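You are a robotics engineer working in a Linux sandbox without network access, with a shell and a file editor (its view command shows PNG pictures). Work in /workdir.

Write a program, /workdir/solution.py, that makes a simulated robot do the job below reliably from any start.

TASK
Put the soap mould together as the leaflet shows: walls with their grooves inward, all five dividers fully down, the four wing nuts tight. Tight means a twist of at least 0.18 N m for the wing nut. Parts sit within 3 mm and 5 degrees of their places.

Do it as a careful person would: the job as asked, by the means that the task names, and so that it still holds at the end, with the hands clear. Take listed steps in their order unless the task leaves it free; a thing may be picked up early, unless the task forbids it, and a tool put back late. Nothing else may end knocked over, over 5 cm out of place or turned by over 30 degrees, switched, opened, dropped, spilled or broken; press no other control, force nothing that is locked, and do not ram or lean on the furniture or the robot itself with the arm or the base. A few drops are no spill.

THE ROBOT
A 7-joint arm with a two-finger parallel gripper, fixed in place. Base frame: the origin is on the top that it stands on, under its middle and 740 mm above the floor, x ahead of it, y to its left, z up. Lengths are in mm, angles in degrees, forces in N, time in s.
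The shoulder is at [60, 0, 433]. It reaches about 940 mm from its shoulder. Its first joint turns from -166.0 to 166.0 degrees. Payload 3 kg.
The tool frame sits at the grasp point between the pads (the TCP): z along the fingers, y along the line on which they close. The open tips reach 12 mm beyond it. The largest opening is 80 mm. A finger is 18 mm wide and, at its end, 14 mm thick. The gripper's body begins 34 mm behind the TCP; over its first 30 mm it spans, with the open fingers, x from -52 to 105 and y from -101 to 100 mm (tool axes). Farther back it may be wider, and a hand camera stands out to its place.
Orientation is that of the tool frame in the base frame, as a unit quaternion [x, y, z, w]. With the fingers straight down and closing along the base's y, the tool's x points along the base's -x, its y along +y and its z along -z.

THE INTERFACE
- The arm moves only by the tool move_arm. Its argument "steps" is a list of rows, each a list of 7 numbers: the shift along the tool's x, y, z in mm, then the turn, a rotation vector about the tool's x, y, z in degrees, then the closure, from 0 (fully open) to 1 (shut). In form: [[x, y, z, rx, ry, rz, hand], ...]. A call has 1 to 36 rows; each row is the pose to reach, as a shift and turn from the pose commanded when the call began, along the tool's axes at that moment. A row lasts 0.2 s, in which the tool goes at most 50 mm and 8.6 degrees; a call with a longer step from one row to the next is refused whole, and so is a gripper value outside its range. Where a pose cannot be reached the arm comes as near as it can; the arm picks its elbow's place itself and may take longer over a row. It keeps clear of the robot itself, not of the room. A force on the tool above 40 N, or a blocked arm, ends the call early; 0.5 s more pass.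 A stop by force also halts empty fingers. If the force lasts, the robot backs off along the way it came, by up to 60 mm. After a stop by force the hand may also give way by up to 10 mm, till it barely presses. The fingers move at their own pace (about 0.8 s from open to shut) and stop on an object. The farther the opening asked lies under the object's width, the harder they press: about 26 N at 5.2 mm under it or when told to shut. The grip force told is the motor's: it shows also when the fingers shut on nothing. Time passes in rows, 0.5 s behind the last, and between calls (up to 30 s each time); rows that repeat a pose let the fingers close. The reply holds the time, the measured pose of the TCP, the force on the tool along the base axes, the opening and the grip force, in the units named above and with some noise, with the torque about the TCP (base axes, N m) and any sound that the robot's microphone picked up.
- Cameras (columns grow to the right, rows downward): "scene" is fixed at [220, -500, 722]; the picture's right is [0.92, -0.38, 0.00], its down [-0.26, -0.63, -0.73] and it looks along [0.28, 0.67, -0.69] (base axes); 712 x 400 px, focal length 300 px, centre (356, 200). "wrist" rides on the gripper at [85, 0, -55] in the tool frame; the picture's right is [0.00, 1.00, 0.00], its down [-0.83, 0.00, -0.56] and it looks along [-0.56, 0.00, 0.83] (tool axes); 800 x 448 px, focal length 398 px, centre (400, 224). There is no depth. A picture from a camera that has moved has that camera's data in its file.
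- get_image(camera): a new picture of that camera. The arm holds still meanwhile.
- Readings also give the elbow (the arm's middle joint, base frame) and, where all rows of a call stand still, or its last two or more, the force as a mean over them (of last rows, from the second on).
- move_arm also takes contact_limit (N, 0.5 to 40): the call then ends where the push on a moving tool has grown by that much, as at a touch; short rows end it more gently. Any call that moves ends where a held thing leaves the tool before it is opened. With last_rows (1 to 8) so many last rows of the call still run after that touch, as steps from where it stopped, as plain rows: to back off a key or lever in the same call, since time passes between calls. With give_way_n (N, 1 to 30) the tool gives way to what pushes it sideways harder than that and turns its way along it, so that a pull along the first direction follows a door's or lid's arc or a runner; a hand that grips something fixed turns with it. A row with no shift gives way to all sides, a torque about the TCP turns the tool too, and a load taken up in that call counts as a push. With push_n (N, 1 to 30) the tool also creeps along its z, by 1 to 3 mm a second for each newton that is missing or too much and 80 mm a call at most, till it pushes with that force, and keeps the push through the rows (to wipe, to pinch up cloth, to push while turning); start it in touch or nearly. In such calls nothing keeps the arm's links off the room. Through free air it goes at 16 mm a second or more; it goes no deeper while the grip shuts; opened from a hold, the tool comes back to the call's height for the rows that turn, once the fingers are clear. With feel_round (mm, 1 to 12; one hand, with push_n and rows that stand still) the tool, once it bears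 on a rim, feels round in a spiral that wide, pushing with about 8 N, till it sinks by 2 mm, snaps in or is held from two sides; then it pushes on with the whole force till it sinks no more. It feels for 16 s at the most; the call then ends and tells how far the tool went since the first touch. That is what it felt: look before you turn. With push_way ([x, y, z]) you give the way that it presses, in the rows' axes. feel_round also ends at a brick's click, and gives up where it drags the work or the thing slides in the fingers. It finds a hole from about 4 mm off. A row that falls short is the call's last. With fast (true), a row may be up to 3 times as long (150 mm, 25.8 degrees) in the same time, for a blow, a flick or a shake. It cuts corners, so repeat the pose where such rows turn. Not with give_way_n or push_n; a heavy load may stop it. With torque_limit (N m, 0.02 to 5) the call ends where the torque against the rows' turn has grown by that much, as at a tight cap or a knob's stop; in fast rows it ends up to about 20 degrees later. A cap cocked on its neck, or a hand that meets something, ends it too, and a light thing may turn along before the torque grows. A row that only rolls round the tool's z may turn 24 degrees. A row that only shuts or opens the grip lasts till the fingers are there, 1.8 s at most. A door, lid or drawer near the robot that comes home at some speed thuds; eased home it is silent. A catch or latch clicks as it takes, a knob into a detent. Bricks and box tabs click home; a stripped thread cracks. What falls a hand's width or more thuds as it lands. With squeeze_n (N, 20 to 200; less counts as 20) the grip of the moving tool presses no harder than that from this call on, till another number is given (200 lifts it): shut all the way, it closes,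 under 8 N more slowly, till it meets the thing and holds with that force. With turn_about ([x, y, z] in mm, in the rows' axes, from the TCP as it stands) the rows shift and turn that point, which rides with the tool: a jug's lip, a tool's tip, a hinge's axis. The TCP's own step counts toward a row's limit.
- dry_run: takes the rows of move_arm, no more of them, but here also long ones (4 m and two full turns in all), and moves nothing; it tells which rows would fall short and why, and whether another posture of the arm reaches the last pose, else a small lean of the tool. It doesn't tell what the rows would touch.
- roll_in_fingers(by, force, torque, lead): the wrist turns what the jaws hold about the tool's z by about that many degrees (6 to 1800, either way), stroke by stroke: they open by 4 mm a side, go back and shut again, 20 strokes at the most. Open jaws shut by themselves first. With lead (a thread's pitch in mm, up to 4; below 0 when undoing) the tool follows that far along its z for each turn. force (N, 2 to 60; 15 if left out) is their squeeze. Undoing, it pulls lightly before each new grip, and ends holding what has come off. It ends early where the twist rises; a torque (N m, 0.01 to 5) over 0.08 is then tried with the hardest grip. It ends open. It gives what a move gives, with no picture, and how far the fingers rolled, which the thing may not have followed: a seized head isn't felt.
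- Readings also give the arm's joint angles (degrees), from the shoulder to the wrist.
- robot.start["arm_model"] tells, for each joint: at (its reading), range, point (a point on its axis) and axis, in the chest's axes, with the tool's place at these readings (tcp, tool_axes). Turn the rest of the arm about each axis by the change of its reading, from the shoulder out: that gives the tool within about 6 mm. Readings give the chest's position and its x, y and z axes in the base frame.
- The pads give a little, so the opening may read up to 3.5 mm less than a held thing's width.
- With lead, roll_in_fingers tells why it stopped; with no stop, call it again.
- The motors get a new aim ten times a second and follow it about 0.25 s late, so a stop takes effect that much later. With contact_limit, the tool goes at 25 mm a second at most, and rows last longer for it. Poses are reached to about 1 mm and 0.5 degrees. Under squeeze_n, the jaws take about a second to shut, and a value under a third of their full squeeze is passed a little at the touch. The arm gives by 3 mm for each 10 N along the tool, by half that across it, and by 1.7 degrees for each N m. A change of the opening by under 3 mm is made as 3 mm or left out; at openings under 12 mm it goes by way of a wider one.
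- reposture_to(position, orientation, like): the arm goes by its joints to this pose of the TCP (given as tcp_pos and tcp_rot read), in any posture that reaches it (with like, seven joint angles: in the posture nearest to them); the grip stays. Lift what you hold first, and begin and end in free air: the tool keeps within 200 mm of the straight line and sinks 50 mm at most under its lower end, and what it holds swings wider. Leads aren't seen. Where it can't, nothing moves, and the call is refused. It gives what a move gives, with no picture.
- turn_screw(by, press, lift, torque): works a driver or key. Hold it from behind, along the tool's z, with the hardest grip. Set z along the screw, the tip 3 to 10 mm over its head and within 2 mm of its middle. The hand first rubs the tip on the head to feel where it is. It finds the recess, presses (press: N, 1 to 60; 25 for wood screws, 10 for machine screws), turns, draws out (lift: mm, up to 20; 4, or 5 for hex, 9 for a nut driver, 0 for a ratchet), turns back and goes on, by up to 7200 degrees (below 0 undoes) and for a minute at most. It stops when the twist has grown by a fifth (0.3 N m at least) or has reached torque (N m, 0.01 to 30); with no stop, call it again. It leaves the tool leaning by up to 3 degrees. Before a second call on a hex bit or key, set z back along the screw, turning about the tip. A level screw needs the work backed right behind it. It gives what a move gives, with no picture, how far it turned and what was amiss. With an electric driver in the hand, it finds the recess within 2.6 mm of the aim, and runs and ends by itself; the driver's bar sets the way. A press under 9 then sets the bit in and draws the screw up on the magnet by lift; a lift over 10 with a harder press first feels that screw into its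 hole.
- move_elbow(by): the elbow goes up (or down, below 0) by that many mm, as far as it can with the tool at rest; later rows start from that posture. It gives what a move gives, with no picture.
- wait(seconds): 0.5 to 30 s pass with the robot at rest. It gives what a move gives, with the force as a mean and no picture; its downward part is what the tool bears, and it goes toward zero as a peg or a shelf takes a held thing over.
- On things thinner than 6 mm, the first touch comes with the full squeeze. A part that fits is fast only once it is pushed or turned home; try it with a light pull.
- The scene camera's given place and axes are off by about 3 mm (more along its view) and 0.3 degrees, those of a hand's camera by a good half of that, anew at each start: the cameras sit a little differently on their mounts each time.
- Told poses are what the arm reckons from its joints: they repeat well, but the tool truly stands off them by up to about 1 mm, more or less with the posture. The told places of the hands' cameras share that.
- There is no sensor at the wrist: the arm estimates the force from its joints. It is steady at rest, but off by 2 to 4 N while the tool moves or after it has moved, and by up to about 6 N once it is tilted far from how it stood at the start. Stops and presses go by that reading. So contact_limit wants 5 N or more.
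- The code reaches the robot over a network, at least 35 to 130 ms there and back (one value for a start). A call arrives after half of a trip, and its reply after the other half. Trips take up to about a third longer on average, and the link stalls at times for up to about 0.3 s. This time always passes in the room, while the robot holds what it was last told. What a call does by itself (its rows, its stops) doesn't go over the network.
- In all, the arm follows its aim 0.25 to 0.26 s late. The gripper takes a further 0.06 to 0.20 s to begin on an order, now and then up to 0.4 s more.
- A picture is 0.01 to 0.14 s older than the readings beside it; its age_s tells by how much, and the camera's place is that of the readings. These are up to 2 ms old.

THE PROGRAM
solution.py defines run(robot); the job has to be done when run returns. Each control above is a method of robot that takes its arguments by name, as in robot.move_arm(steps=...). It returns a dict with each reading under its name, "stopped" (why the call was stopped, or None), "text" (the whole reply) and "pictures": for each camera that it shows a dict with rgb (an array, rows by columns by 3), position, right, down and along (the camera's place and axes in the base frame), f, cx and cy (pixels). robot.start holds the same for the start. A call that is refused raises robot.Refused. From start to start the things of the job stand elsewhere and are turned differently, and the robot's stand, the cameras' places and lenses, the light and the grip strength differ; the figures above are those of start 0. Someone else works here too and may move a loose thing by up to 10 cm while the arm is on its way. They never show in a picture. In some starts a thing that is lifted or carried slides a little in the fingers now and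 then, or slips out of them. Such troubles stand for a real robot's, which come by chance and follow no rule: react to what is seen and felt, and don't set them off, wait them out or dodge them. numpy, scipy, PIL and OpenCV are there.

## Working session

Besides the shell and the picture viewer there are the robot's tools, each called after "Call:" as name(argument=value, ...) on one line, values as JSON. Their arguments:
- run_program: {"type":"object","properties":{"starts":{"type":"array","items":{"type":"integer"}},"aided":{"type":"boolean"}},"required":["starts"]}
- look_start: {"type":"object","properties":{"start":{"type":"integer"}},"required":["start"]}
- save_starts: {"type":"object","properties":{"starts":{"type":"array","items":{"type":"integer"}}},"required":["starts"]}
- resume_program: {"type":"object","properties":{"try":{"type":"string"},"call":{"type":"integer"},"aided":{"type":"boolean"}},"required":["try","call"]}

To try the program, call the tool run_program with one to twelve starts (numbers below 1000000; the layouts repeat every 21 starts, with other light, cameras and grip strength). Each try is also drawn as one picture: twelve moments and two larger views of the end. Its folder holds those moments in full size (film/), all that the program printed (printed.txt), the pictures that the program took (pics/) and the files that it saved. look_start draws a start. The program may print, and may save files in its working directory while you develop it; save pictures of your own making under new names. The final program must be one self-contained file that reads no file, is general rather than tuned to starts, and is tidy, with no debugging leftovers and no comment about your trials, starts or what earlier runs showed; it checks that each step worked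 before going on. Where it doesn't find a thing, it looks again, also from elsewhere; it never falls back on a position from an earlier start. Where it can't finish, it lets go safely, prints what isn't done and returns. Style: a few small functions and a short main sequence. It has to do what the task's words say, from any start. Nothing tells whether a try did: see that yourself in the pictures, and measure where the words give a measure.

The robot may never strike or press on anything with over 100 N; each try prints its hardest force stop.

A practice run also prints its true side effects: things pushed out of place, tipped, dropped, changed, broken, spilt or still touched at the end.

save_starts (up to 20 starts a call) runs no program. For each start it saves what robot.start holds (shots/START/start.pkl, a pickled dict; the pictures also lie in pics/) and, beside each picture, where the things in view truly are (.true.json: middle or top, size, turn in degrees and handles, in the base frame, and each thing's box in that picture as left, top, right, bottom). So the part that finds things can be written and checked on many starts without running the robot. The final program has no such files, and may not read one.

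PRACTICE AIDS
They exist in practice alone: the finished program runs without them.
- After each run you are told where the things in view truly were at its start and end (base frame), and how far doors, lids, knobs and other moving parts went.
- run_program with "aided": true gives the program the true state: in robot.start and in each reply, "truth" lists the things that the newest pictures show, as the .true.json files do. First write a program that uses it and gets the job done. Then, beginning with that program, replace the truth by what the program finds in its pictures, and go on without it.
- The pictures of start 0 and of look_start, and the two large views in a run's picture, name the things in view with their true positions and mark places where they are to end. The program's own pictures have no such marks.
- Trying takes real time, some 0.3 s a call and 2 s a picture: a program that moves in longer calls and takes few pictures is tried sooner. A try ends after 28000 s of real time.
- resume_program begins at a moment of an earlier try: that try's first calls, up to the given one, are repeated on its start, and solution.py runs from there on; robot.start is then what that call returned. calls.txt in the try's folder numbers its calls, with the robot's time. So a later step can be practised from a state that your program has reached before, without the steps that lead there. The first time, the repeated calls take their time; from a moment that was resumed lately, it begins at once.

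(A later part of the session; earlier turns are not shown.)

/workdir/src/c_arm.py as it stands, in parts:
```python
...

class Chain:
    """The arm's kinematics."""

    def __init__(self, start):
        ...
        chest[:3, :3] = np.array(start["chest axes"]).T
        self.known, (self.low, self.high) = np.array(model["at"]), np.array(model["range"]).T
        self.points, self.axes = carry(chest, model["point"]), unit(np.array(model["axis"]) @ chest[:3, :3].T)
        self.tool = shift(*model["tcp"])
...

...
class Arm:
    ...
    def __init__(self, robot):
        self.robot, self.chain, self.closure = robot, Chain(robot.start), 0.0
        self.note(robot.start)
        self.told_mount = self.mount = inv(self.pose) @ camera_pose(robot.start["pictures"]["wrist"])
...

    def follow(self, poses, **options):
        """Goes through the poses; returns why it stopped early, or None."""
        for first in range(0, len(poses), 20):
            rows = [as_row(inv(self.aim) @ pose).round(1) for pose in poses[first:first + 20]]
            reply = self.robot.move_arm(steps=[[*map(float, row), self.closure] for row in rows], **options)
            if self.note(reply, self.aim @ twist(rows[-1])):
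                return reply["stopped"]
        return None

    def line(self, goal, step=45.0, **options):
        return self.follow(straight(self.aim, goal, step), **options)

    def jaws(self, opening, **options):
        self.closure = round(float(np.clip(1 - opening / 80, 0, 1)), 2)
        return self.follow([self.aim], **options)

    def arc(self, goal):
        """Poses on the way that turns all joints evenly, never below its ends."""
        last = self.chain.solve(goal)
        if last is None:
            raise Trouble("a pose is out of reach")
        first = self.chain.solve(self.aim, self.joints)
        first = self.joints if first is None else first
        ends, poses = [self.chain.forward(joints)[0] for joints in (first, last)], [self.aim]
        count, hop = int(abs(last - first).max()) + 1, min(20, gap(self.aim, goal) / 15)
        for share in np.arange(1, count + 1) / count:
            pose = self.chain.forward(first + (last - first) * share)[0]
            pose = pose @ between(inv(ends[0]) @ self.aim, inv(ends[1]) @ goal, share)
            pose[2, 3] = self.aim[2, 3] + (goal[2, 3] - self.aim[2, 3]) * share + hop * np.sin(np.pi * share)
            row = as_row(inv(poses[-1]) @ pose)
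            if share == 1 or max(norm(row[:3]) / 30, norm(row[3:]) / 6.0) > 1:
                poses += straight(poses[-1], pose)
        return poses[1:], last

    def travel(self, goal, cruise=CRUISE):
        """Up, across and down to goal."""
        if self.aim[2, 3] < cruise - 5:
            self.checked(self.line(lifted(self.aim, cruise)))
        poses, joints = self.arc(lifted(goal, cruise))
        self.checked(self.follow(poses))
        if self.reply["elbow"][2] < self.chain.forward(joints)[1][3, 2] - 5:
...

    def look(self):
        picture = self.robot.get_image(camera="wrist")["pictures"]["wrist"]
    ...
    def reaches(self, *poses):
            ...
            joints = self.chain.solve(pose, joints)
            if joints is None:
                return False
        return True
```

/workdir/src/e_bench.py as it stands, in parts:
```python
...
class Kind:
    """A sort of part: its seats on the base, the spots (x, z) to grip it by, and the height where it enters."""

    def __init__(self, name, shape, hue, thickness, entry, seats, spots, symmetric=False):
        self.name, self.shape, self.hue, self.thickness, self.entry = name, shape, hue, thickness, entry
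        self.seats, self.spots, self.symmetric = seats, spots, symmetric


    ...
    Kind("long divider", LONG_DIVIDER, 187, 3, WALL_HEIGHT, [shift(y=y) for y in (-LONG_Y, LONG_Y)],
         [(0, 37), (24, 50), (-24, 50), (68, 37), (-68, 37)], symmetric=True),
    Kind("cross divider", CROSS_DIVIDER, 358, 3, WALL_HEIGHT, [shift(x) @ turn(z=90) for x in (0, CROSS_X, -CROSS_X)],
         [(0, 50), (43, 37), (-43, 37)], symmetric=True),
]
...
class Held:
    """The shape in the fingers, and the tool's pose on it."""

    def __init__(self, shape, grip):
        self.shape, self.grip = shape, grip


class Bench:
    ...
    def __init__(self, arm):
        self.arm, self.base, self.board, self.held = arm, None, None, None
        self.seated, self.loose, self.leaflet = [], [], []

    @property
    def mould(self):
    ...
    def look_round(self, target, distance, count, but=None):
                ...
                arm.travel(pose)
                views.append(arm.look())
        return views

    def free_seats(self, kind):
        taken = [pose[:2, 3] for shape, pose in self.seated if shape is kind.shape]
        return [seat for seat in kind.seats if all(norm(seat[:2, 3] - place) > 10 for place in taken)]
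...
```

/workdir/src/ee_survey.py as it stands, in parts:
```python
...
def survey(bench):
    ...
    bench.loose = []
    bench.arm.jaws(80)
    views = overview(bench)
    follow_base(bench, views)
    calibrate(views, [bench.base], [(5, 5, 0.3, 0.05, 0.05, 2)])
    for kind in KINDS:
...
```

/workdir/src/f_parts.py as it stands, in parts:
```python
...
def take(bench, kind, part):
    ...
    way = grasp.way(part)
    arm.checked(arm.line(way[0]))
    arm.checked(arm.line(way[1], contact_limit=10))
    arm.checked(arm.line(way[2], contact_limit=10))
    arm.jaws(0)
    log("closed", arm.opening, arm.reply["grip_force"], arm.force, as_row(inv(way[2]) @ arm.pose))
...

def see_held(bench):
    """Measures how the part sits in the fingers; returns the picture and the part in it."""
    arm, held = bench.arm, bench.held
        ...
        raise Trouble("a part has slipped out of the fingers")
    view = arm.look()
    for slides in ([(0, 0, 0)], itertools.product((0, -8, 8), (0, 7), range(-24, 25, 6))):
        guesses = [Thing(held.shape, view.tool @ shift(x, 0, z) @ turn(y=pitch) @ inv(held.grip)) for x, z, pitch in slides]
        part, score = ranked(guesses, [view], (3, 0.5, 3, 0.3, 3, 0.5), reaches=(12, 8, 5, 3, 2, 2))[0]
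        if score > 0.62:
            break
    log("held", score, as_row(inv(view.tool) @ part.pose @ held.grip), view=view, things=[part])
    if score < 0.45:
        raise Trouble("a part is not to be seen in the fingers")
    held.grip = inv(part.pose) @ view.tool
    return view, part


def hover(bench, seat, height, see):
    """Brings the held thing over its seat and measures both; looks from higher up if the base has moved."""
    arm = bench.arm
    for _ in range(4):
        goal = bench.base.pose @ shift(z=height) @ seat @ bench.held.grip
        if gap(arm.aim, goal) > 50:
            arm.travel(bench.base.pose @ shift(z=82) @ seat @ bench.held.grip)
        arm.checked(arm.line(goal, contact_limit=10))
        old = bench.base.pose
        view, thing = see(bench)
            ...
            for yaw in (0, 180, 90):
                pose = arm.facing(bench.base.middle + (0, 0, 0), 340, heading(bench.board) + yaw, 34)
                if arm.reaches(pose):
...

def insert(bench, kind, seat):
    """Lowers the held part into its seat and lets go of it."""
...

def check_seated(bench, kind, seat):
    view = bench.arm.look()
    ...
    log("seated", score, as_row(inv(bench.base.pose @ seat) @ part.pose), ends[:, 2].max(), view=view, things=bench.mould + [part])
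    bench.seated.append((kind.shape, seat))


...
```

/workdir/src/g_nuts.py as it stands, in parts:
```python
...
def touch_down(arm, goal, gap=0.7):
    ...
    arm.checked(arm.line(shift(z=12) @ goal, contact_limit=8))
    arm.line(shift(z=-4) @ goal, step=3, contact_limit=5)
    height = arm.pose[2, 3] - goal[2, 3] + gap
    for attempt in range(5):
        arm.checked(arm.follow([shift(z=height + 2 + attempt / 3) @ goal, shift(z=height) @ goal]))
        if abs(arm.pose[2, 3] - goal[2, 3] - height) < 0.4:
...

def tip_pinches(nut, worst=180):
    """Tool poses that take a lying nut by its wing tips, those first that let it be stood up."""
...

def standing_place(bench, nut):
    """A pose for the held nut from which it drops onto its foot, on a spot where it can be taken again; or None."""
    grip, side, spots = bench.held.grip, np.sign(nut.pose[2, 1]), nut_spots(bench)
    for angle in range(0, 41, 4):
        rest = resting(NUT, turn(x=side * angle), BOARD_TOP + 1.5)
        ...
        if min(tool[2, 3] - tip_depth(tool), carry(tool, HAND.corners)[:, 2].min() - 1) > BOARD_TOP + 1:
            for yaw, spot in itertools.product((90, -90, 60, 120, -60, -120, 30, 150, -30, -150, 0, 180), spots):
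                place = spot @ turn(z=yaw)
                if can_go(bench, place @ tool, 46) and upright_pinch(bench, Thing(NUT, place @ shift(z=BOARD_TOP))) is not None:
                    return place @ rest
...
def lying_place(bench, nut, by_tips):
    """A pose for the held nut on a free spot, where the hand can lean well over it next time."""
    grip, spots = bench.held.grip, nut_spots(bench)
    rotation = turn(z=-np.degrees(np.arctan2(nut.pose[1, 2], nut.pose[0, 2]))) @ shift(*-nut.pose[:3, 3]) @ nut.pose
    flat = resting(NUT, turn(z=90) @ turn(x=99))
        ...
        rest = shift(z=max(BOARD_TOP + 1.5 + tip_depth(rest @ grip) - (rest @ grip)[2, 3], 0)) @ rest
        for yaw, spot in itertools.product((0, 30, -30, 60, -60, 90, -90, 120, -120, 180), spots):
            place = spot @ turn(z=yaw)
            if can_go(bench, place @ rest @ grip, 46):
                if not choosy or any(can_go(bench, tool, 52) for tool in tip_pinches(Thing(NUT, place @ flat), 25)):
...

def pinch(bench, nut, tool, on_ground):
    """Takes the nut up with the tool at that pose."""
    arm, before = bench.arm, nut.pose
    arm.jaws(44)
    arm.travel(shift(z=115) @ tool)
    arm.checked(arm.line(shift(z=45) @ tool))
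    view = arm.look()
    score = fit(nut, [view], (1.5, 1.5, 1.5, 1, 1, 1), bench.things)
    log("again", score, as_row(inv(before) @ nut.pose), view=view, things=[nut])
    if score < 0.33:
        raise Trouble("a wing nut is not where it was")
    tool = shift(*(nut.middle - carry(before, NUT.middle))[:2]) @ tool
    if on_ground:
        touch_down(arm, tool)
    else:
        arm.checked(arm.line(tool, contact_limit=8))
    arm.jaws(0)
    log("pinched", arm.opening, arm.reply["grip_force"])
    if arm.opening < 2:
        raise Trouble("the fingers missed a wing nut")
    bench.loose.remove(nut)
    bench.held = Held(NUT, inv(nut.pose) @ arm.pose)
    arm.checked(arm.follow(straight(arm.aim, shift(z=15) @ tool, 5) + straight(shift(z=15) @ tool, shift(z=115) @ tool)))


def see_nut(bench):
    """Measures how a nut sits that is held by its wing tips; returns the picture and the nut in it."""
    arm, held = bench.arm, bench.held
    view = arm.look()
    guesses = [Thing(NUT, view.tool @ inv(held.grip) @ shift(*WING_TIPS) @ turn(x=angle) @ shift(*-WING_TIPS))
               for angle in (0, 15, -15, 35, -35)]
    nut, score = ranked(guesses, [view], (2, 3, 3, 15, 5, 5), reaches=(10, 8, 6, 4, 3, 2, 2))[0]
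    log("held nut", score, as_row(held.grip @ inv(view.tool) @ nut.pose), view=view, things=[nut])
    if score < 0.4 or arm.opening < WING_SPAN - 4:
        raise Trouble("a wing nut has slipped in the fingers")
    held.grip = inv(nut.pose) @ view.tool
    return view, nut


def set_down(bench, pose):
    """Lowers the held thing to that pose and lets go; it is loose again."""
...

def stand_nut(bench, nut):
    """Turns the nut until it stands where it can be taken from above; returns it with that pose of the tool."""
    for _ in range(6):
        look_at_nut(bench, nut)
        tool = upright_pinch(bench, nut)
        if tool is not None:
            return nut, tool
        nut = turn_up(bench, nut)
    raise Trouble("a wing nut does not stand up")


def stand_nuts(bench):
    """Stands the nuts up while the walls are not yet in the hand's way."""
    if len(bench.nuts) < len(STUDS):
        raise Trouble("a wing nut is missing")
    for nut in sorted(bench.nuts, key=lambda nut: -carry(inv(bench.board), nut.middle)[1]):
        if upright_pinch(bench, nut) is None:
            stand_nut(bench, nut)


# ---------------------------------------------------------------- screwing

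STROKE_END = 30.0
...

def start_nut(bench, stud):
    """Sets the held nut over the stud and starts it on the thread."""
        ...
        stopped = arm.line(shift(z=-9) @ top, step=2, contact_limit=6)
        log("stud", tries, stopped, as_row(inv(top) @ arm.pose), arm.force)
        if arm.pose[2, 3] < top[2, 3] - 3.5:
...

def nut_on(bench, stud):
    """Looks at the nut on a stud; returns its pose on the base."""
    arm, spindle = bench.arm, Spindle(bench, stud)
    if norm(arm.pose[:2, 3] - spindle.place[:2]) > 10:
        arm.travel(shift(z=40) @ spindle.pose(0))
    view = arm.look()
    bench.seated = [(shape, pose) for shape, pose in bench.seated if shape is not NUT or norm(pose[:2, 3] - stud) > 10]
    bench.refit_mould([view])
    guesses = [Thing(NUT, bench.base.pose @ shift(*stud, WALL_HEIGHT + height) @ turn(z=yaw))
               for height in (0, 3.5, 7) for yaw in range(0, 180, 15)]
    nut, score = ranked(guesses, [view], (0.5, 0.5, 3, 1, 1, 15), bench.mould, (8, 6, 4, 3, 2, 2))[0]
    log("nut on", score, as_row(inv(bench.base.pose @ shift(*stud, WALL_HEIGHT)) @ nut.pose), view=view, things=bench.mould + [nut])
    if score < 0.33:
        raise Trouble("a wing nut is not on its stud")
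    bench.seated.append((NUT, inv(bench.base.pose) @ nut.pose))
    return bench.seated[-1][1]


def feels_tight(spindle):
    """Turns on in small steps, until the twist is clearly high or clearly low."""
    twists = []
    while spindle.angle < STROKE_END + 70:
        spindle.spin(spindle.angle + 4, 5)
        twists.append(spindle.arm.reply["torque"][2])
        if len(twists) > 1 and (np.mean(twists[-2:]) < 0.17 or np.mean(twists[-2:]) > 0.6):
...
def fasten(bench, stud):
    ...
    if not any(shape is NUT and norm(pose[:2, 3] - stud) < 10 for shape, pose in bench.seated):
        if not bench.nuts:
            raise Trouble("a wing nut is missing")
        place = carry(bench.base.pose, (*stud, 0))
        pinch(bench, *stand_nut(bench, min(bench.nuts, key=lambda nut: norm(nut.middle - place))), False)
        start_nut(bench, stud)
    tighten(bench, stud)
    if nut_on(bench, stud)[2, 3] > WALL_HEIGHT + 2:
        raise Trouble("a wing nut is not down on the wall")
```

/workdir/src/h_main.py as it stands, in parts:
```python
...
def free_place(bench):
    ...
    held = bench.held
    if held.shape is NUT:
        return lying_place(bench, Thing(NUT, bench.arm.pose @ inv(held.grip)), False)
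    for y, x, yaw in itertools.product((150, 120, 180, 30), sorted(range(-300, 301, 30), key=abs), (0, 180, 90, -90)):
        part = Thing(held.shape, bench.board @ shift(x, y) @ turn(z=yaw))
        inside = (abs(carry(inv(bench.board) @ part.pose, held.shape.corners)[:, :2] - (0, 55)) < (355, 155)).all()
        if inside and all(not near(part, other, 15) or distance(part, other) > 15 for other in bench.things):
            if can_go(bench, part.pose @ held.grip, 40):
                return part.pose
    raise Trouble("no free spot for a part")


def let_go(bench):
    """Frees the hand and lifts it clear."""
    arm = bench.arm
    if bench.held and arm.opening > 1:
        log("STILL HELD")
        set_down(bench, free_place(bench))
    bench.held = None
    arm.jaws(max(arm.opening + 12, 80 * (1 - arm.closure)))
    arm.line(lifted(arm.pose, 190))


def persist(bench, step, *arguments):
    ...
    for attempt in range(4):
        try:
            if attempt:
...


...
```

View /workdir/pics/a.png

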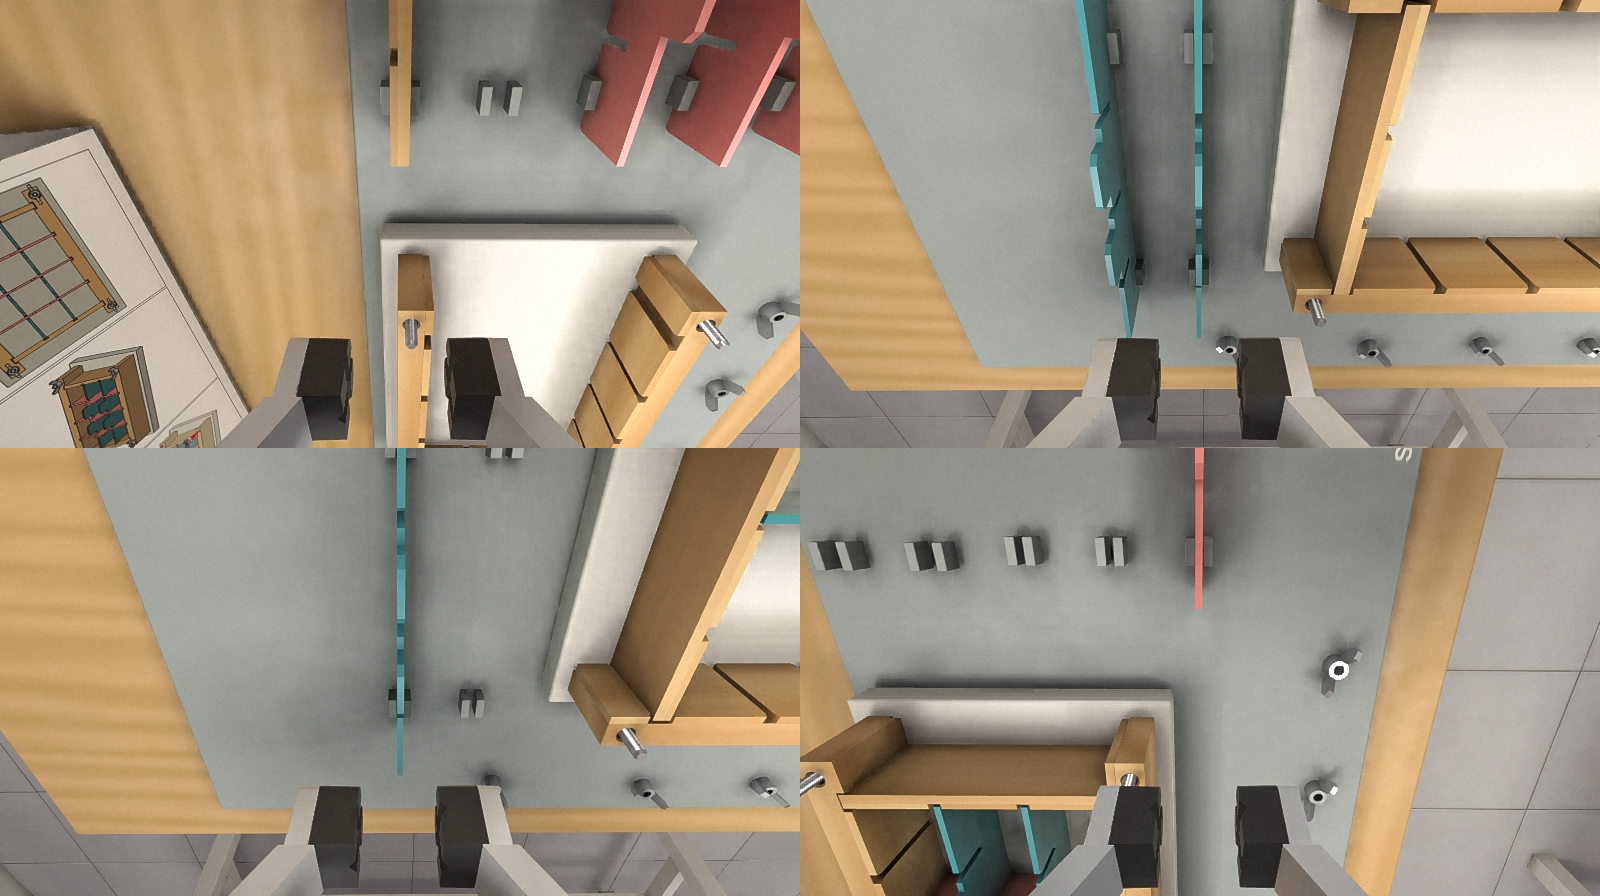

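```bash
cd /workdir; awk '$2>278 && $2<335' runs/035_start25/calls.txt | tr '\n' ';'; echo; ls runs/035_start25/film runs/035_start21/film | head -30; grep -n "force on the" runs/035_start*/log.txt | cut -c1-200; head -c 600 runs/035_start25/calls.txt
```

```text
124 278.2 s move_arm;125 281.4 s move_arm;126 282.7 s move_elbow;127 282.8 s get_image;128 286.5 s move_arm;129 286.6 s get_image;130 291.9 s move_arm;131 295.7 s move_arm;132 297.6 s move_elbow;133 298.7 s move_arm;134 298.8 s get_image;135 300.0 s move_arm;136 301.4 s move_arm;137 302.4 s move_arm;138 303.4 s move_arm;139 304.4 s move_arm;140 305.4 s move_arm;141 306.6 s move_arm;142 307.9 s move_arm;143 309.3 s move_arm;144 310.8 s move_arm;145 312.2 s move_arm;146 313.8 s move_arm;147 318.5 s move_arm;148 320.7 s move_arm;149 322.3 s move_elbow;150 322.4 s get_image;151 324.5 s move_arm;152 325.4 s move_elbow;153 325.5 s get_image;154 328.1 s move_arm;155 329.0 s move_elbow;156 329.8 s move_arm;157 330.6 s move_arm;158 331.4 s move_arm;159 332.2 s move_arm;
runs/035_start21/film:
00_0s.png
01_69s.png
02_115s.png
03_183s.png
04_265s.png
05_413s.png
06_570s.png
07_823s.png
08_970s.png
09_1209s.png
10_1415s.png
11_1718s.png

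runs/035_start25/film:
00_0s.png
01_34s.png
02_121s.png
03_176s.png
04_278s.png
05_421s.png
06_666s.png
07_918s.png
08_1163s.png
09_1358s.png
10_1677s.png
11_1888s.png
runs/035_start21/log.txt:81:down 1 stopped in row 2: the force on the tool passed its limit at 40 N (the readings are from after the stop); the commanded pose is now the measured one [-0.24  0.51  0.0
runs/035_start21/log.txt:95:down 2 stopped in row 2: the force on the tool passed its limit at 40 N (the readings are from after the stop); the commanded pose is now the measured one [ 0.56  0.16  0.2
1 0.8 s move_arm
2 0.9 s get_image
3 2.7 s move_arm
4 2.8 s get_image
5 5.8 s move_arm
6 7.4 s move_arm
7 7.5 s get_image
8 9.7 s move_arm
9 9.8 s get_image
10 11.5 s move_arm
11 11.6 s get_image
12 13.0 s move_arm
13 13.1 s get_image
14 15.0 s move_arm
15 15.1 s get_image
16 19.8 s move_arm
17 21.8 s move_arm
18 23.3 s move_elbow
19 23.4 s get_image
20 27.3 s move_arm
21 27.4 s get_image
22 29.2 s move_arm
23 29.3 s get_image
24 34.0 s move_arm
25 35.0 s move_arm
26 35.2 s get_image
27 66.6 s move_arm
28 66.7 s get_image
29 71.3 s move_arm
30 72.5 s move_arm
31 72.6 s get_image
32 76.3 s move
```

```bash
cd /workdir; cat > solution.py <<'E'
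import sys; sys.path.insert(0,'/workdir')
from dev import *
def run(robot):
    a=Arm(Resumed(robot,25))
    print(a.joints,as_row(a.pose),a.reply['elbow'],a.chain.solve(a.pose),a.chain.low,a.chain.high)
    g=shift(z=-40)@a.pose
    print(a.chain.solve(g))
    print(robot.dry_run(steps=[[*map(float,as_row(inv(a.pose)@g)),0.45]])['text'])
    a.closure=0.45
    a.line(shift(z=-33)@a.pose,contact_limit=8); print(a.reply['text'])
E
```

```text
(no output)
```

Call:
resume_program(try="035_start25", call=134)

```text
start 25: the program ran to its end; ended at 300 s after 3 calls; force stops 0; side effects: none; picture: runs/036_start25/film.png
truly, at the start (base frame, mm): long wall middle [699.0, 568.0, 31.0], turned -23.0 degrees; end wall middle [341.0, 76.0, 31.0], turned -135.0 degrees; long wall middle [668.0, 491.0, 31.0], turned -45.0 degrees; end wall middle [375.0, 42.0, 31.0], turned -135.0 degrees; long divider middle [632.0, 455.0, 39.0], turned -45.0 degrees; long divider middle [600.0, 423.0, 39.0], turned -45.0 degrees; cross divider middle [307.0, 110.0, 39.0], turned -135.0 degrees; cross divider middle [275.0, 142.0, 39.0], turned -135.0 degrees; cross divider middle [243.0, 174.0, 39.0], turned -135.0 degrees; wing nut middle [518.0, 552.0, 14.0], turned 110.0 degrees; wing nut middle [424.0, 451.0, 14.0], turned -58.0 degrees; leaflet middle [671.0, 46.0, 133.0], turned -150.0 degrees; mould base middle [499.0, 279.0, 48.0], turned -135.0 degrees; soap mould board middle [460.0, 318.0, 10.0], turned -135.0 degrees
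truly, at the end (base frame, mm): long wall middle [699.0, 568.0, 31.0], turned -23.0 degrees; end wall middle [341.0, 76.0, 31.0], turned -135.0 degrees; long wall middle [668.0, 491.0, 31.0], turned -45.0 degrees; end wall middle [375.0, 42.0, 31.0], turned -135.0 degrees; long divider middle [632.0, 455.0, 39.0], turned -45.0 degrees; long divider middle [600.0, 423.0, 39.0], turned -45.0 degrees; cross divider middle [307.0, 110.0, 39.0], turned -135.0 degrees; cross divider middle [275.0, 142.0, 39.0], turned -135.0 degrees; cross divider middle [243.0, 174.0, 39.0], turned -135.0 degrees; wing nut middle [424.0, 450.0, 14.0], turned -58.0 degrees; soap mould board middle [460.0, 318.0, 10.0], turned -135.0 degrees; mould base middle [499.0, 279.0, 48.0], turned -135.0 degrees
[  79.8   55.2  -23.   128.6    7.3  -33.  -148.8] [ 420.1   447.8    68.9  -154.19  -45.61  -53.44] [146.1, 292.1, 551.0] [  49.91   43.82    0.    113.33 -142.84   17.5   -22.42] [-164.  -99. -164.    6. -164.  -33. -209.] [164.  99. 164. 174. 164. 179. 119.]
[  50.44   49.8     0.    109.66 -145.89   19.5   -18.69]
would fall short: row 1 (row 1: joint 6 at its end (1 is at the shoulder); short by 29.0 mm and 0.0 degrees; another posture of the arm reaches the last pose)
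time: 300.1
tcp_pos: [420.7, 448.3, 57.8]
tcp_rot: [0.907, 0.268, 0.313, -0.092]
ft_force: [0.4, 0.7, -0.7]
torque: [-0.11, 0.18, -0.02]
opening: 43.4
grip_force: 0.1
joint angles: [82.7, 58.3, -26.7, 127.4, 2.7, -33.0, -141.5]
elbow: [136.1, 299.9, 535.9]
out of reach, approached as far as the arm can: row 1 (row 1: joint 6 at its end (1 is at the shoulder); short by 22.0 mm and 0.0 degrees)
joints allow a turn about the tool's z of: [270.0, -80.0]
chest position: [-0.1, 0.0, 433.1]
chest axes: [[1.0, 0.0, 0.0], [0.0, 1.0, 0.0], [0.0, 0.0, 1.0]]
```

```bash
cd /workdir; cp -r src src_035; python - <<'E'
import re
def sub(f,a,b,n=1):
    s=open(f).read(); assert a in s,(f,a); open(f,'w').write(s.replace(a,b) if n==0 else s.replace(a,b,n))
f='src/c_arm.py'
sub(f,'''        self.points, self.axes = carry''','''        self.low[4], self.high[4] = -115, 115  # the wrist is never flipped over
        self.points, self.axes = carry''')
sub(f,'''np.array(model["at"]), np.array(model["range"]).T''','''np.array(model["at"]), np.array(model["range"], float).T''')
sub(f,'''        self.robot, self.chain, self.closure = robot, Chain(robot.start), 0.0
''','''        self.robot, self.chain, self.closure, self.unreached = robot, Chain(robot.start), 0.0, []
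''')
s=open(f).read()
a=s.index('    def follow(self'); b=s.index('    def look(self)')
s=s[:a]+'''    def follow(self, poses, **options):
        """Goes through the poses; returns why it stopped early, or None."""
        while poses:
            poses = straight(self.aim, poses[0]) + poses[1:]
            rows, poses = [as_row(inv(self.aim) @ pose).round(1) for pose in poses[:20]], poses[20:]
            reply = self.robot.move_arm(steps=[[*map(float, row), self.closure] for row in rows], **options)
            if self.note(reply, self.aim @ twist(rows[-1])):
                return reply["stopped"]
        return None

    def line(self, goal, step=45.0, **options):
        return self.follow(straight(self.aim, goal, step), **options)

    def go(self, *goals, step=45.0, **options):
        """Goes straight from goal to goal, and has to arrive."""
        poses = [pose for first, last in zip((self.aim, *goals), goals) for pose in straight(first, last, step)]
        self.checked(self.follow(poses, **options))
        if gap(self.pose, goals[-1]) > 5:
            self.unreached.append(goals[-1])
            raise Trouble("the arm fell short of a pose")

    def jaws(self, opening, **options):
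        self.closure = round(float(np.clip(1 - opening / 80, 0, 1)), 2)
        return self.follow([self.aim], **options)

    def arc(self, goal):
        """Poses on the way that turns all joints evenly, never below its ends, and the joint angles at its end."""
        last = self.chain.solve(goal)
        if last is None:
            raise Trouble("a pose is out of reach")
        first = self.chain.solve(self.aim, self.joints)
        first = self.joints if first is None else first
        ends, poses = [self.chain.forward(joints)[0] for joints in (first, last)], [self.aim]
        count, hop = int(abs(last - first).max()) + 1, min(20, gap(self.aim, goal) / 15)
        for share in np.arange(1, count + 1) / count:
            pose = self.chain.forward(first + (last - first) * share)[0]
            pose = pose @ between(inv(ends[0]) @ self.aim, inv(ends[1]) @ goal, share)
            pose[2, 3] = self.aim[2, 3] + (goal[2, 3] - self.aim[2, 3]) * share + hop * np.sin(np.pi * share)
            row = as_row(inv(poses[-1]) @ pose)
            if share == 1 or max(norm(row[:3]) / 30, norm(row[3:]) / 6.0) > 1:
                poses += straight(poses[-1], pose)
        return poses[1:], last

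    def raise_elbow(self, joints):
        if self.reply["elbow"][2] < self.chain.forward(joints)[1][3, 2] - 5:
            self.note(self.robot.move_elbow(by=200), self.aim)

    def travel(self, goal, cruise=CRUISE):
        """Up, across and down to goal; high in the air, an awkward posture is changed for a good one."""
        if self.aim[2, 3] < cruise - 5:
            self.checked(self.line(lifted(self.aim, cruise)))
        above = lifted(goal, cruise)
        poses, joints = self.arc(above)
        self.checked(self.follow(poses))
        self.raise_elbow(joints)
        if abs(self.joints - joints).max() > 60 and min(self.pose[2, 3], above[2, 3]) > 350:
            log("REPOSTURE", self.joints, joints)
            self.note(self.robot.reposture_to(position=above[:3, 3].tolist(), like=joints.tolist(),
                                              orientation=Rotation.from_matrix(above[:3, :3]).as_quat().tolist()))
        if gap(self.pose, goal) > 2.5:
            self.go(goal)

    def settle(self, goal, reach=0.0, tolerance=0.35):
        """Comes to goal afresh until points reach mm along the tool's x are that close to their places."""
        for attempt in range(12):
            self.go(goal @ twist(np.array([1.3, 1.4, 0, 0.6, 0.7, 0.8]) * np.cos(attempt * np.arange(2, 8))) @ shift(z=-2), goal)
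            ends = [(reach, 0, 35), (-reach, 0, 35)]
            if abs(carry(self.pose, ends) - carry(goal, ends))[:, :2].max() < tolerance * (1 + attempt / 12):
                break

    @staticmethod
    def checked(stopped):
        if stopped:
            raise Trouble(f"the arm was stopped: {stopped}")

'''+s[b:]
s=s.replace('''            if joints is None:
                return False
''','''            if joints is None or any(gap(pose, other) < 30 for other in self.unreached):
                return False
''')
s=s.replace('''class Chain:''','''def spiral(attempt):
    """A small shift, another for each attempt and farther out each time."""
    return shift(*0.5 * np.sqrt(attempt) * np.array([np.cos(2.4 * attempt), np.sin(2.4 * attempt)]))


class Chain:''')
open(f,'w').write(s)

f='src/e_bench.py'
sub(f,'''    """A sort of part: its seats on the base, the spots (x, z) to grip it by, and the height where it enters."""

    def __init__(self, name, shape, hue, thickness, entry, seats, spots, symmetric=False):
        self.name, self.shape, self.hue, self.thickness, self.entry = name, shape, hue, thickness, entry
        self.seats, self.spots, self.symmetric = seats, spots, symmetric
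''','''    """A sort of part: the height where it enters, its seats on the base and the spots (x, z) to grip it by.

    A divider also has a ledge: how far from the mould's middle the top of the wall along it is.
    """

    def __init__(self, name, shape, hue, thickness, entry, seats, spots, ledge=None):
        self.name, self.shape, self.hue, self.thickness, self.entry = name, shape, hue, thickness, entry
        self.seats, self.spots, self.ledge, self.symmetric = seats, spots, ledge, ledge is not None
''')
sub(f,'(-68, 37)], symmetric=True)','(-68, 37)], STUD_Y)')
sub(f,'(-43, 37)], symmetric=True)','(-43, 37)], END_X + 1)')
sub(f,'''    """The shape in the fingers, and the tool's pose on it."""

    def __init__(self, shape, grip):
        self.shape, self.grip = shape, grip
''','''    """The shape in the fingers, and the tool's pose on it: as it was taken, and as last measured."""

    def __init__(self, shape, grip):
        self.shape, self.taken, self.grip = shape, grip, grip
''')
sub(f,'''                views.append(arm.look())
        return views
''','''                views.append(arm.look())
        if not views:
            raise Trouble("a place cannot be looked at")
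        return views
''')

f='src/f_parts.py'
sub(f,'''    arm.checked(arm.line(way[0]))
    arm.checked(arm.line(way[1], contact_limit=10))
    arm.checked(arm.line(way[2], contact_limit=10))
''','''    arm.go(way[0])
    arm.go(*way[1:], contact_limit=10)
''')
s=open(f).read()
a=s.index('    view = arm.look()\n    for slides in'); b=s.index('def hover(')
s=s[:a]+'''    view = arm.look()
    part = Thing(held.shape, view.tool @ inv(held.taken))
    score = fit(part, [view], (0.4, 0.5, 0.4, 0.3, 0.3, 0.5), reaches=(5, 4, 3, 2, 2))
    slides = itertools.product((0, -3, 3), (0, 4, 8), (0, -3, 3, -8, 8))
    guesses = [Thing(held.shape, shift(z=-drop) @ view.tool @ shift(x) @ turn(y=pitch) @ inv(held.taken))
               for x, drop, pitch in slides]
    slid, slid_score = ranked(guesses, [view], (2, 0.5, 2, 0.3, 2, 0.5), reaches=(8, 5, 3, 2, 2))[0]
    log("held", score, as_row(inv(view.tool) @ part.pose @ held.taken), slid_score - score, as_row(inv(view.tool) @ slid.pose @ held.taken), view=view, things=[part])
    if slid_score > score + 0.09:
        part, score, held.taken = slid, slid_score, inv(slid.pose) @ view.tool
    if score < 0.42:
        raise Trouble("a part is not to be seen in the fingers")
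    held.grip = inv(part.pose) @ view.tool
    return view, part


'''+s[b:]
s=s.replace('''        arm.checked(arm.line(goal, contact_limit=10))
        old''','''        arm.go(goal, contact_limit=10)
        old''')
s=s.replace('bench.base.middle + (0, 0, 0)','bench.base.middle')
a=s.index('def insert('); b=s.index('def check_seated(')
s=s[:a]+'''def level(bench, kind, seat):
    """Presses the held divider on the top of a wall, so that it sits straight in the fingers again."""
    arm, held = bench.arm, bench.held
    ledge = bench.base.pose @ shift(z=WALL_HEIGHT) @ turn(z=heading(seat)) @ shift(y=kind.ledge)
    tool = ledge @ held.taken
    arm.go(lifted(arm.aim, tool[2, 3] + 35))
    arm.go(shift(z=35) @ tool)
    arm.line(shift(z=-15) @ tool, step=3, contact_limit=12)
    log("levelled", as_row(inv(tool) @ arm.pose), arm.force)
    held.taken = held.grip = shift(z=arm.pose[2, 3] - tool[2, 3]) @ held.taken
    arm.go(shift(z=25) @ tool)


def insert(bench, kind, seat):
    """Lowers the held part into its seat and lets go of it."""
    arm = bench.arm
    for attempt in range(10):
        hover(bench, seat, kind.entry + 8, see_held)
        goal = bench.base.pose @ seat @ spiral(attempt) @ bench.held.grip
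        arm.settle(shift(z=kind.entry + 4) @ goal, kind.shape.corners[:, 0].max())
        heights = [*np.arange(kind.entry + 2, kind.entry - 7, -2), 25, 6, 4, 2, 0, -1.5, -3]
        stopped = arm.follow([shift(z=height) @ goal for height in heights], contact_limit=10 + attempt)
        log("down", attempt, stopped, as_row(inv(goal) @ arm.pose), arm.force)
        if arm.opening < 1:
            break
        if arm.pose[2, 3] - goal[2, 3] < 4:
            arm.jaws(kind.thickness + 12)
            bench.held = None
            return arm.go(shift(z=80) @ goal)
        if kind.ledge:
            level(bench, kind, seat)
    raise Trouble(f"the {kind.name} does not go in")


'''+s[b:]
s=s.replace('''    bench.seated.append((kind.shape, seat))
''','''    if score < 0.4 or ends[:, 2].max() > 4.5:
        raise Trouble(f"the {kind.name} is not down in its place")
    bench.seated.append((kind.shape, seat))
''')
s=s.replace('''    see_held(bench)
    insert''','''    insert''')
open(f,'w').write(s)
E
grep -n "checked(arm.line" src/*.py
```

```text
src/ee_survey.py:15:    arm.checked(arm.line(lifted(arm.pose, 400)))
src/g_nuts.py:25:    arm.checked(arm.line(shift(z=12) @ goal, contact_limit=8))
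src/g_nuts.py:124:    arm.checked(arm.line(shift(z=45) @ tool))
src/g_nuts.py:134:        arm.checked(arm.line(tool, contact_limit=8))
src/g_nuts.py:163:    arm.checked(arm.line(shift(z=15) @ tool, contact_limit=8))
src/g_nuts.py:168:    arm.checked(arm.line(shift(z=115) @ tool))
src/g_nuts.py:255:    arm.checked(arm.line(shift(z=30) @ arm.aim))
src/g_nuts.py:296:    arm.checked(arm.line(spindle.pose(phase), contact_limit=8))
src/g_nuts.py:308:            return arm.checked(arm.line(shift(z=30) @ arm.aim))
```

```bash
cd /workdir; python - <<'E'
def sub(f,a,b,n=1):
    s=open(f).read(); assert a in s,(f,a); open(f,'w').write(s.replace(a,b) if n==0 else s.replace(a,b,n))
def cut(f,a,b,new):
    s=open(f).read(); i=s.index(a); j=s.index(b,i) if b else len(s); open(f,'w').write(s[:i]+new+s[j:])
f='src/f_parts.py'
cut(f,'    for _ in range(4):\n        goal = bench.base.pose @ shift(z=height)','        old = bench.base.pose','''    for _ in range(6):
        goal = bench.base.pose @ shift(z=height) @ seat @ bench.held.grip
        if gap(arm.aim, goal) > 70:
            arm.travel(shift(z=82 - height) @ goal)
        else:
            arm.go(lifted(goal, arm.aim[2, 3]), goal, contact_limit=10)
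''')
sub('src/ee_survey.py','arm.checked(arm.line(lifted(arm.pose, 400)))','arm.go(lifted(arm.pose, 400))')
f='src/g_nuts.py'
sub(f,'arm.checked(arm.line(shift(z=12) @ goal, contact_limit=8))','arm.go(shift(z=12) @ goal, contact_limit=8)')
sub(f,'''    arm.line(shift(z=-4) @ goal, step=3, contact_limit=5)
''','''    arm.line(shift(z=-4) @ goal, step=3, contact_limit=5)
''')
cut(f,'def tip_pinches','def standing_place','''def ground_under(thing):
    """The height of the table, the board, the base or the walls, whichever the thing rests on."""
    levels = np.cumsum([0, BOARD_TOP, BASE_HEIGHT, WALL_HEIGHT])
    return levels[max((levels < thing.bounds[0][2] + 4).sum() - 1, 0)]


def tip_pinches(nut, worst=180):
    """Tool poses that take a lying nut by its wing tips, those first that let it be stood up."""
    ways = [turn(z=heading(nut.pose) + yaw) @ DOWN @ turn(y=lean) for yaw in (90, -90) for lean in range(-34, 48, 3)]
    ways = [(least_tilt(inv(nut.pose) @ way), way) for way in ways]
    for least, way in sorted(ways, key=lambda pair: max(pair[0], 22) + tilt(pair[1] @ DOWN) / 20):
        if least < worst and abs(nut.pose[2, 0]) < 0.26 and tilt(nut.pose) > 12:
            yield over_nut(carry(nut.pose, WING_TIPS), ground_under(nut), way)


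def other_pinches(nut):
    """Tool poses that take a nut across its boss or, in a tight place, in any other way."""
    yaws = sorted(range(0, 360, 15), key=lambda yaw: abs(wrap(2 * yaw)))
    for aside, lean, yaw in itertools.product((0, 5, -5), (0, 15, -15, 28, -28), yaws):
        rotation = turn(z=heading(nut.pose) + yaw) @ DOWN @ turn(y=lean)
        yield over_nut(carry(nut.pose, (0, 0, 6)) + aside * rotation[:3, 0], ground_under(nut), rotation)


def nut_places(bench, nut, yaws):
    """Free places on the board, turned from outward by the yaws; those near the nut and far from the edge first."""
    spots = [bench.board @ shift(x, y) for y in (135, 150, 165, 180) for x in range(-300, 301, 25)]
    spots = [spot for spot in spots
             if all(other.shape.depth(carry(inv(other.pose), spot[None, :3, 3]))[0] > 42 for other in bench.things)]
    costs = [norm(spot[:2, 3] - nut.middle[:2]) / 100 + abs((inv(bench.board) @ spot)[1, 3] - 145) / 25 for spot in spots]
    places = [(cost + extra, spot @ turn(z=90 + yaw)) for cost, spot in zip(costs, spots) for yaw, extra in yaws]
    return [place for _, place in sorted(places, key=lambda pair: pair[0])]


''')
sub(f,'''    grip, side, spots = bench.held.grip, np.sign(nut.pose[2, 1]), nut_spots(bench)
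''','''    grip, side = bench.held.grip, np.sign(nut.pose[2, 1])
    places = nut_places(bench, nut, [(yaw, abs(abs(yaw) - 90) / 30) for yaw in range(-150, 181, 30)])
''')
sub(f,'''            for yaw, spot in itertools.product((90, -90, 60, 120, -60, -120, 30, 150, -30, -150, 0, 180), spots):
                place = spot @ turn(z=yaw)
''','''            for place in places:
''')
sub(f,'''    grip, spots = bench.held.grip, nut_spots(bench)
''','''    grip, places = bench.held.grip, nut_places(bench, nut, [(yaw, abs(yaw) / 30) for yaw in range(-150, 181, 30)])
''')
sub(f,'''        for yaw, spot in itertools.product((0, 30, -30, 60, -60, 90, -90, 120, -120, 180), spots):
            place = spot @ turn(z=yaw)
''','''        for place in places:
''')
cut(f,'def pinch(','def see_nut','''def pinch(bench, nut, tool, on_ground):
    """Takes the nut up with the tool at that pose."""
    arm, before = bench.arm, nut.middle
    arm.jaws(44)
    arm.travel(shift(z=115) @ tool)
    arm.go(shift(z=45) @ tool)
    view = arm.look()
    score = fit(nut, [view], (1.5, 1.5, 1.5, 1, 1, 1), bench.things)
    moved, sight = nut.middle - before, unit(before - view.camera[:3, 3])
    log("again", score, moved, view=view, things=[nut])
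    if score < 0.33:
        raise Trouble("a wing nut is not where it was")
    nut.pose = shift(*-sight * (moved @ sight)) @ nut.pose
    tool = shift(*(nut.middle - before)[:2]) @ tool
    if on_ground:
        touch_down(arm, tool)
    else:
        arm.go(tool, contact_limit=8)
    arm.jaws(0)
    log("pinched", arm.opening, arm.reply["grip_force"])
    if arm.opening < 2:
        raise Trouble("the fingers missed a wing nut")
    bench.loose.remove(nut)
    bench.held = Held(NUT, inv(nut.pose) @ arm.pose)
    arm.go(shift(z=20) @ tool, step=5)


def carry_low(bench, goal, via=()):
    """Carries the held nut to goal, by way of the points via and no higher than the things on the way need."""
    arm = bench.arm
    turns = [arm.aim] + arm.arc(goal)[0]
    corners = np.array([arm.aim[:2, 3], *via, goal[:2, 3]])
    marks = np.cumsum([0, *norm(np.diff(corners, axis=0), axis=1) + 1])
    shares, poses = np.linspace(0, 1, len(turns) + int(marks[-1] / 30) + 1), []
    for share in shares:
        index, rest = divmod(share * (len(turns) - 1), 1)
        poses.append(between(turns[int(index)], turns[min(int(index) + 1, len(turns) - 1)], rest))
        poses[-1][:3, 3] = *(np.interp(share * marks[-1], marks, values) for values in corners.T), 0
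    for height in np.arange(min(arm.aim[2, 3], goal[2, 3]), CRUISE, 15):
        way = [shift(z=height) @ pose for pose in poses]
        if all(bench.room(pose, arm.opening, margin=12) > 10 for pose in way) and arm.reaches(*way):
            log("low", height, len(way), round(marks[-1]))
            arm.go(way[0])
            arm.go(*way[1:])
            return arm.go(goal, contact_limit=10)
    log("NOT LOW")
    arm.travel(goal)


''')
cut(f,'    arm.travel(shift(z=115) @ tool)\n    arm.checked(arm.line(shift(z=15)','def stand_nut(','''    if held.shape is NUT:
        carry_low(bench, shift(z=20) @ tool)
    else:
        arm.travel(shift(z=115) @ tool)
        arm.go(shift(z=20) @ tool, contact_limit=8)
    arm.line(tool, step=3, contact_limit=5)
    if arm.opening < 1:
        raise Trouble("a part has slipped out of the fingers")
    arm.jaws(arm.opening + 16)
    bench.held = None
    bench.loose.append(Thing(held.shape, pose))
    arm.go(shift(z=115) @ tool)
    return bench.loose[-1]


def some_pinch(bench, nut):
    tools = itertools.chain(tip_pinches(nut), other_pinches(nut))
    return next((tool for tool in tools if can_go(bench, tool, 44, nut)), None)


def turn_up(bench, nut, tool):
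    """Takes a nut and sets it down on a free spot, standing if the hand can lean far enough."""
    log("pick", tilt(tool @ DOWN), least_tilt(inv(nut.pose) @ tool))
    pinch(bench, nut, tool, True)
    by_tips = bench.arm.opening > WING_SPAN - 4
    pose = standing_place(bench, nut) if by_tips else None
    pose = lying_place(bench, nut, by_tips) if pose is None else pose
    log("set down", tilt(pose), tilt(pose @ bench.held.grip @ DOWN), carry(inv(bench.board), pose[:3, 3]))
    return set_down(bench, pose)


''')
cut(f,'def stand_nut(','# ---------------------------------------------------------------- screwing','''def stand_nut(bench, nut):
    """Turns the nut until it stands where it can be taken from above; returns it so, or None if it is out of reach."""
    for _ in range(7):
        look_at_nut(bench, nut)
        if upright_pinch(bench, nut) is not None:
            return nut
        tool = some_pinch(bench, nut)
        if tool is None:
            log("NO PINCH")
            return None
        nut = turn_up(bench, nut, tool)
    raise Trouble("a wing nut does not stand up")


def stand_nuts(bench):
    """Stands the nuts up while the walls are not yet in the hand's way."""
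    for nut in sorted(bench.nuts, key=lambda nut: -carry(inv(bench.board), nut.middle)[1]):
        if upright_pinch(bench, nut) is None:
            stand_nut(bench, nut)


''')
cut(f,'    for attempt in range(5):\n        hover(bench, seat, STUD_HEIGHT','        log("stud"','''    beside = bench.base.pose @ shift(0.45 * stud[0], 0, STUD_HEIGHT + 8) @ seat @ held.grip
    corner = carry(bench.base.pose, (1.45 * stud[0], carry(inv(bench.base.pose), arm.pose[:3, 3])[1], 0))
    if arm.reaches(beside):
        carry_low(bench, beside, [corner[:2]])
    for attempt in range(10):
        hover(bench, seat, STUD_HEIGHT + 8, see_nut)
        top = bench.base.pose @ shift(z=STUD_HEIGHT) @ spiral(attempt) @ seat @ held.grip
        arm.settle(shift(z=3) @ top, tolerance=0.3)
        stopped = arm.line(shift(z=-9) @ top, step=2, contact_limit=6)
''')
sub(f,'log("stud", tries,','log("stud", attempt,')
sub(f,'arm.checked(arm.line(shift(z=30) @ arm.aim))','arm.go(shift(z=30) @ arm.aim)',0)
sub(f,'arm.checked(arm.line(spindle.pose(phase), contact_limit=8))','arm.go(spindle.pose(phase), contact_limit=8)')
cut(f,'def nut_on(','def feels_tight','''def nut_on(bench, stud):
    """Looks at the nut on a stud; returns its pose on the base."""
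    arm, spindle = bench.arm, Spindle(bench, stud)
    others = [(shape, pose) for shape, pose in bench.seated if shape is not NUT or norm(pose[:2, 3] - stud) > 10]
    for side, angle in enumerate((0, -90, -150)):
        if side or norm(arm.pose[:2, 3] - spindle.place[:2]) > 10:
            arm.travel(shift(z=40) @ spindle.pose(angle))
        view, old = arm.look(), bench.base.pose
        if bench.refit_mould([view]) < 0.3:
            bench.base.pose = old
            raise Trouble("the mould is not where it was")
        guesses = [Thing(NUT, bench.base.pose @ shift(*stud, WALL_HEIGHT + height) @ turn(z=yaw))
                   for height in (0, 3.5, 7) for yaw in range(0, 180, 15)]
        mould = [bench.base] + [Thing(shape, bench.base.pose @ pose) for shape, pose in others]
        nut, score = ranked(guesses, [view], (0.5, 0.5, 3, 1, 1, 15), mould, (8, 6, 4, 3, 2, 2))[0]
        log("nut on", score, as_row(inv(bench.base.pose @ shift(*stud, WALL_HEIGHT)) @ nut.pose), view=view, things=mould + [nut])
        if score > 0.36:
            bench.seated = others + [(NUT, inv(bench.base.pose) @ nut.pose)]
            return bench.seated[-1][1]
    bench.seated = others
    raise Trouble("a wing nut is not on its stud")


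''')
cut(f,'        if not bench.nuts:\n','        start_nut(bench, stud)','''        place = carry(bench.base.pose, (*stud, 0))
        nuts = sorted(bench.nuts, key=lambda nut: norm(nut.middle - place) + tilt(nut.pose) * 5)
        nut = next(filter(None, (stand_nut(bench, nut) for nut in nuts)), None)
        if nut is None:
            raise Trouble("a wing nut is missing or out of reach")
        pinch(bench, nut, upright_pinch(bench, nut), False)
''')
f='src/h_main.py'
cut(f,'def persist',None,'''def persist(bench, step, *arguments):
    """Does a step; after a mishap it looks over the bench and begins the step anew. Returns whether it worked."""
    for attempt in range(6):
        try:
            if bench.muddled:
                let_go(bench)
                survey(bench)
                bench.muddled = False
            step(bench, *arguments)
            return True
        except (Trouble, bench.arm.robot.Refused) as trouble:
            log("TROUBLE", step.__name__, trouble, bench.arm.reply["time"], bench.arm.pose[:3, 3], bench.arm.opening)
            bench.muddled, bench.trouble = True, trouble
    return False


def assemble(bench):
    """Takes the leaflet's steps in their order; returns what is left undone."""
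    persist(bench, stand_nuts)
    for index, kind in enumerate(KINDS):
        while bench.free_seats(kind):
            if not persist(bench, place, kind):
                return [f"the {kind.name}s" for kind in KINDS[index:]] + ["the wing nuts"]
    loose = sum(not persist(bench, fasten, stud) for stud in (STUDS[0], STUDS[3], STUDS[1], STUDS[2]))
    return [f"{loose} of the wing nuts"] if loose else []


def run(robot):
    bench = Bench(Arm(robot))
    undone = assemble(bench)
    try:
        let_go(bench)
    except (Trouble, robot.Refused) as trouble:
        print(f"The hand is not clear: {trouble}.")
    print(f"Not done: {', '.join(undone)} ({bench.trouble})." if undone else "The mould is together.")
''')
sub('src/e_bench.py','''        self.seated, self.loose, self.leaflet = [], [], []
''','''        self.seated, self.loose, self.leaflet = [], [], []
        self.muddled, self.trouble = True, None
''')
sub('src/ee_survey.py','''    bench.arm.jaws(80)
    views''','''    bench.arm.jaws(80)
    if bench.base is None:
        find_base(bench)
    views''')
E
cat > t33.py <<'E'
from dev import *
# offline: nut planning on saved states
class R:
    def __init__(s,n): s.start=pickle.load(open(f'/workdir/shots/{n}/start.pkl','rb'))
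def off_bench(s):
    V,S,B,T=saved(s%21); a=Arm(R(s%21)); b=Bench(a); b.base=Thing(BASE,B); b.board=B@shift(z=-20); b.loose=true_things([t for t in T if t.get('tilt',0)<30])
    b.leaflet=[Thing(LEAFLET,b.board@shift(0,-148,-8)@turn(x=29.5))]
    return b
if __name__=='__main__':
  for s in (22,29):
    b=off_bench(s); f=sorted(glob.glob(f'runs/035_start{s}/v*nut.pkl'))[-1]; v,ts=load(f); nut=ts[0]; b.loose.append(nut)
    t0=time.time(); t=some_pinch(b,nut)
    print(s,carry(inv(b.board),nut.middle),tilt(nut.pose),None if t is None else (tilt(t@DOWN),as_row(inv(nut.pose)@t)),time.time()-t0)
    print([(carry(inv(b.board),p.middle).round(),round(heading(p.pose)-heading(b.board))) for p in b.loose if p.shape is LONG_WALL])
E
python t33.py
```

```text
22 [227.73 166.32   6.42] 98.69692361855527 (np.float64(0.0), array([ -1.15,   5.82,   5.09,  80.71, -23.2 ,  44.77])) 0.10120391845703125
[(array([334., -18.,  23.]), 81), (array([270.,  30.,  23.]), -90)]
29 [-101.18  107.49    5.92] 87.2255699219736 (np.float64(15.000000000000018), array([  4.46,   7.95,   7.65,  82.88, -23.29,  21.5 ])) 0.040575504302978516
[(array([353.,  50.,  23.]), 104), (array([270.,  30.,  23.]), -90)]
```

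```bash
cd /workdir; cat > solution.py <<'E'
import sys; sys.path.insert(0,'/workdir')
from dev import *
E
cat > summ3.py <<'E'
import sys,glob,re
for d in sorted(glob.glob(f'runs/{sys.argv[1]}_start*'),key=lambda d:int(d.split('start')[1])):
    L=open(d+'/log.txt').read().split('\n')
    picks=sum(l.startswith('pick') for l in L)
    downs=''.join(l.split()[1] for l in L if l.startswith('down'))
    studs=''.join(l.split()[1] for l in L if l.startswith('stud'))
    lows=[l.split()[1].split('.')[0] if l.startswith('low') else 'X' for l in L if l.startswith(('low','NOT LOW'))]
    print('==',d[5:],'picks',picks,'downs',downs,'studs',studs,'tight',[int(l.split()[1]) for l in L if l.startswith('tight')],'low',' '.join(lows),'|',open(d+'/printed.txt').read()[-150:].strip())
    for i,l in enumerate(L):
        if l.startswith(('TROUBLE','REPOST','STILL','NO PINCH','levelled')): print('   ',i+1,re.sub(r'the arm was stopped: stopped in row|; the commanded pose is now the measured one|TROUBLE ','',l)[:150])
E
python -c "
from dev import *
import pyflakes" 2>&1 | tail -1; python -m pyflakes mould.py 2>&1 | grep -v "'log'" | head
```

```text
ModuleNotFoundError: No module named 'pyflakes'
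python3.13: No module named pyflakes
```

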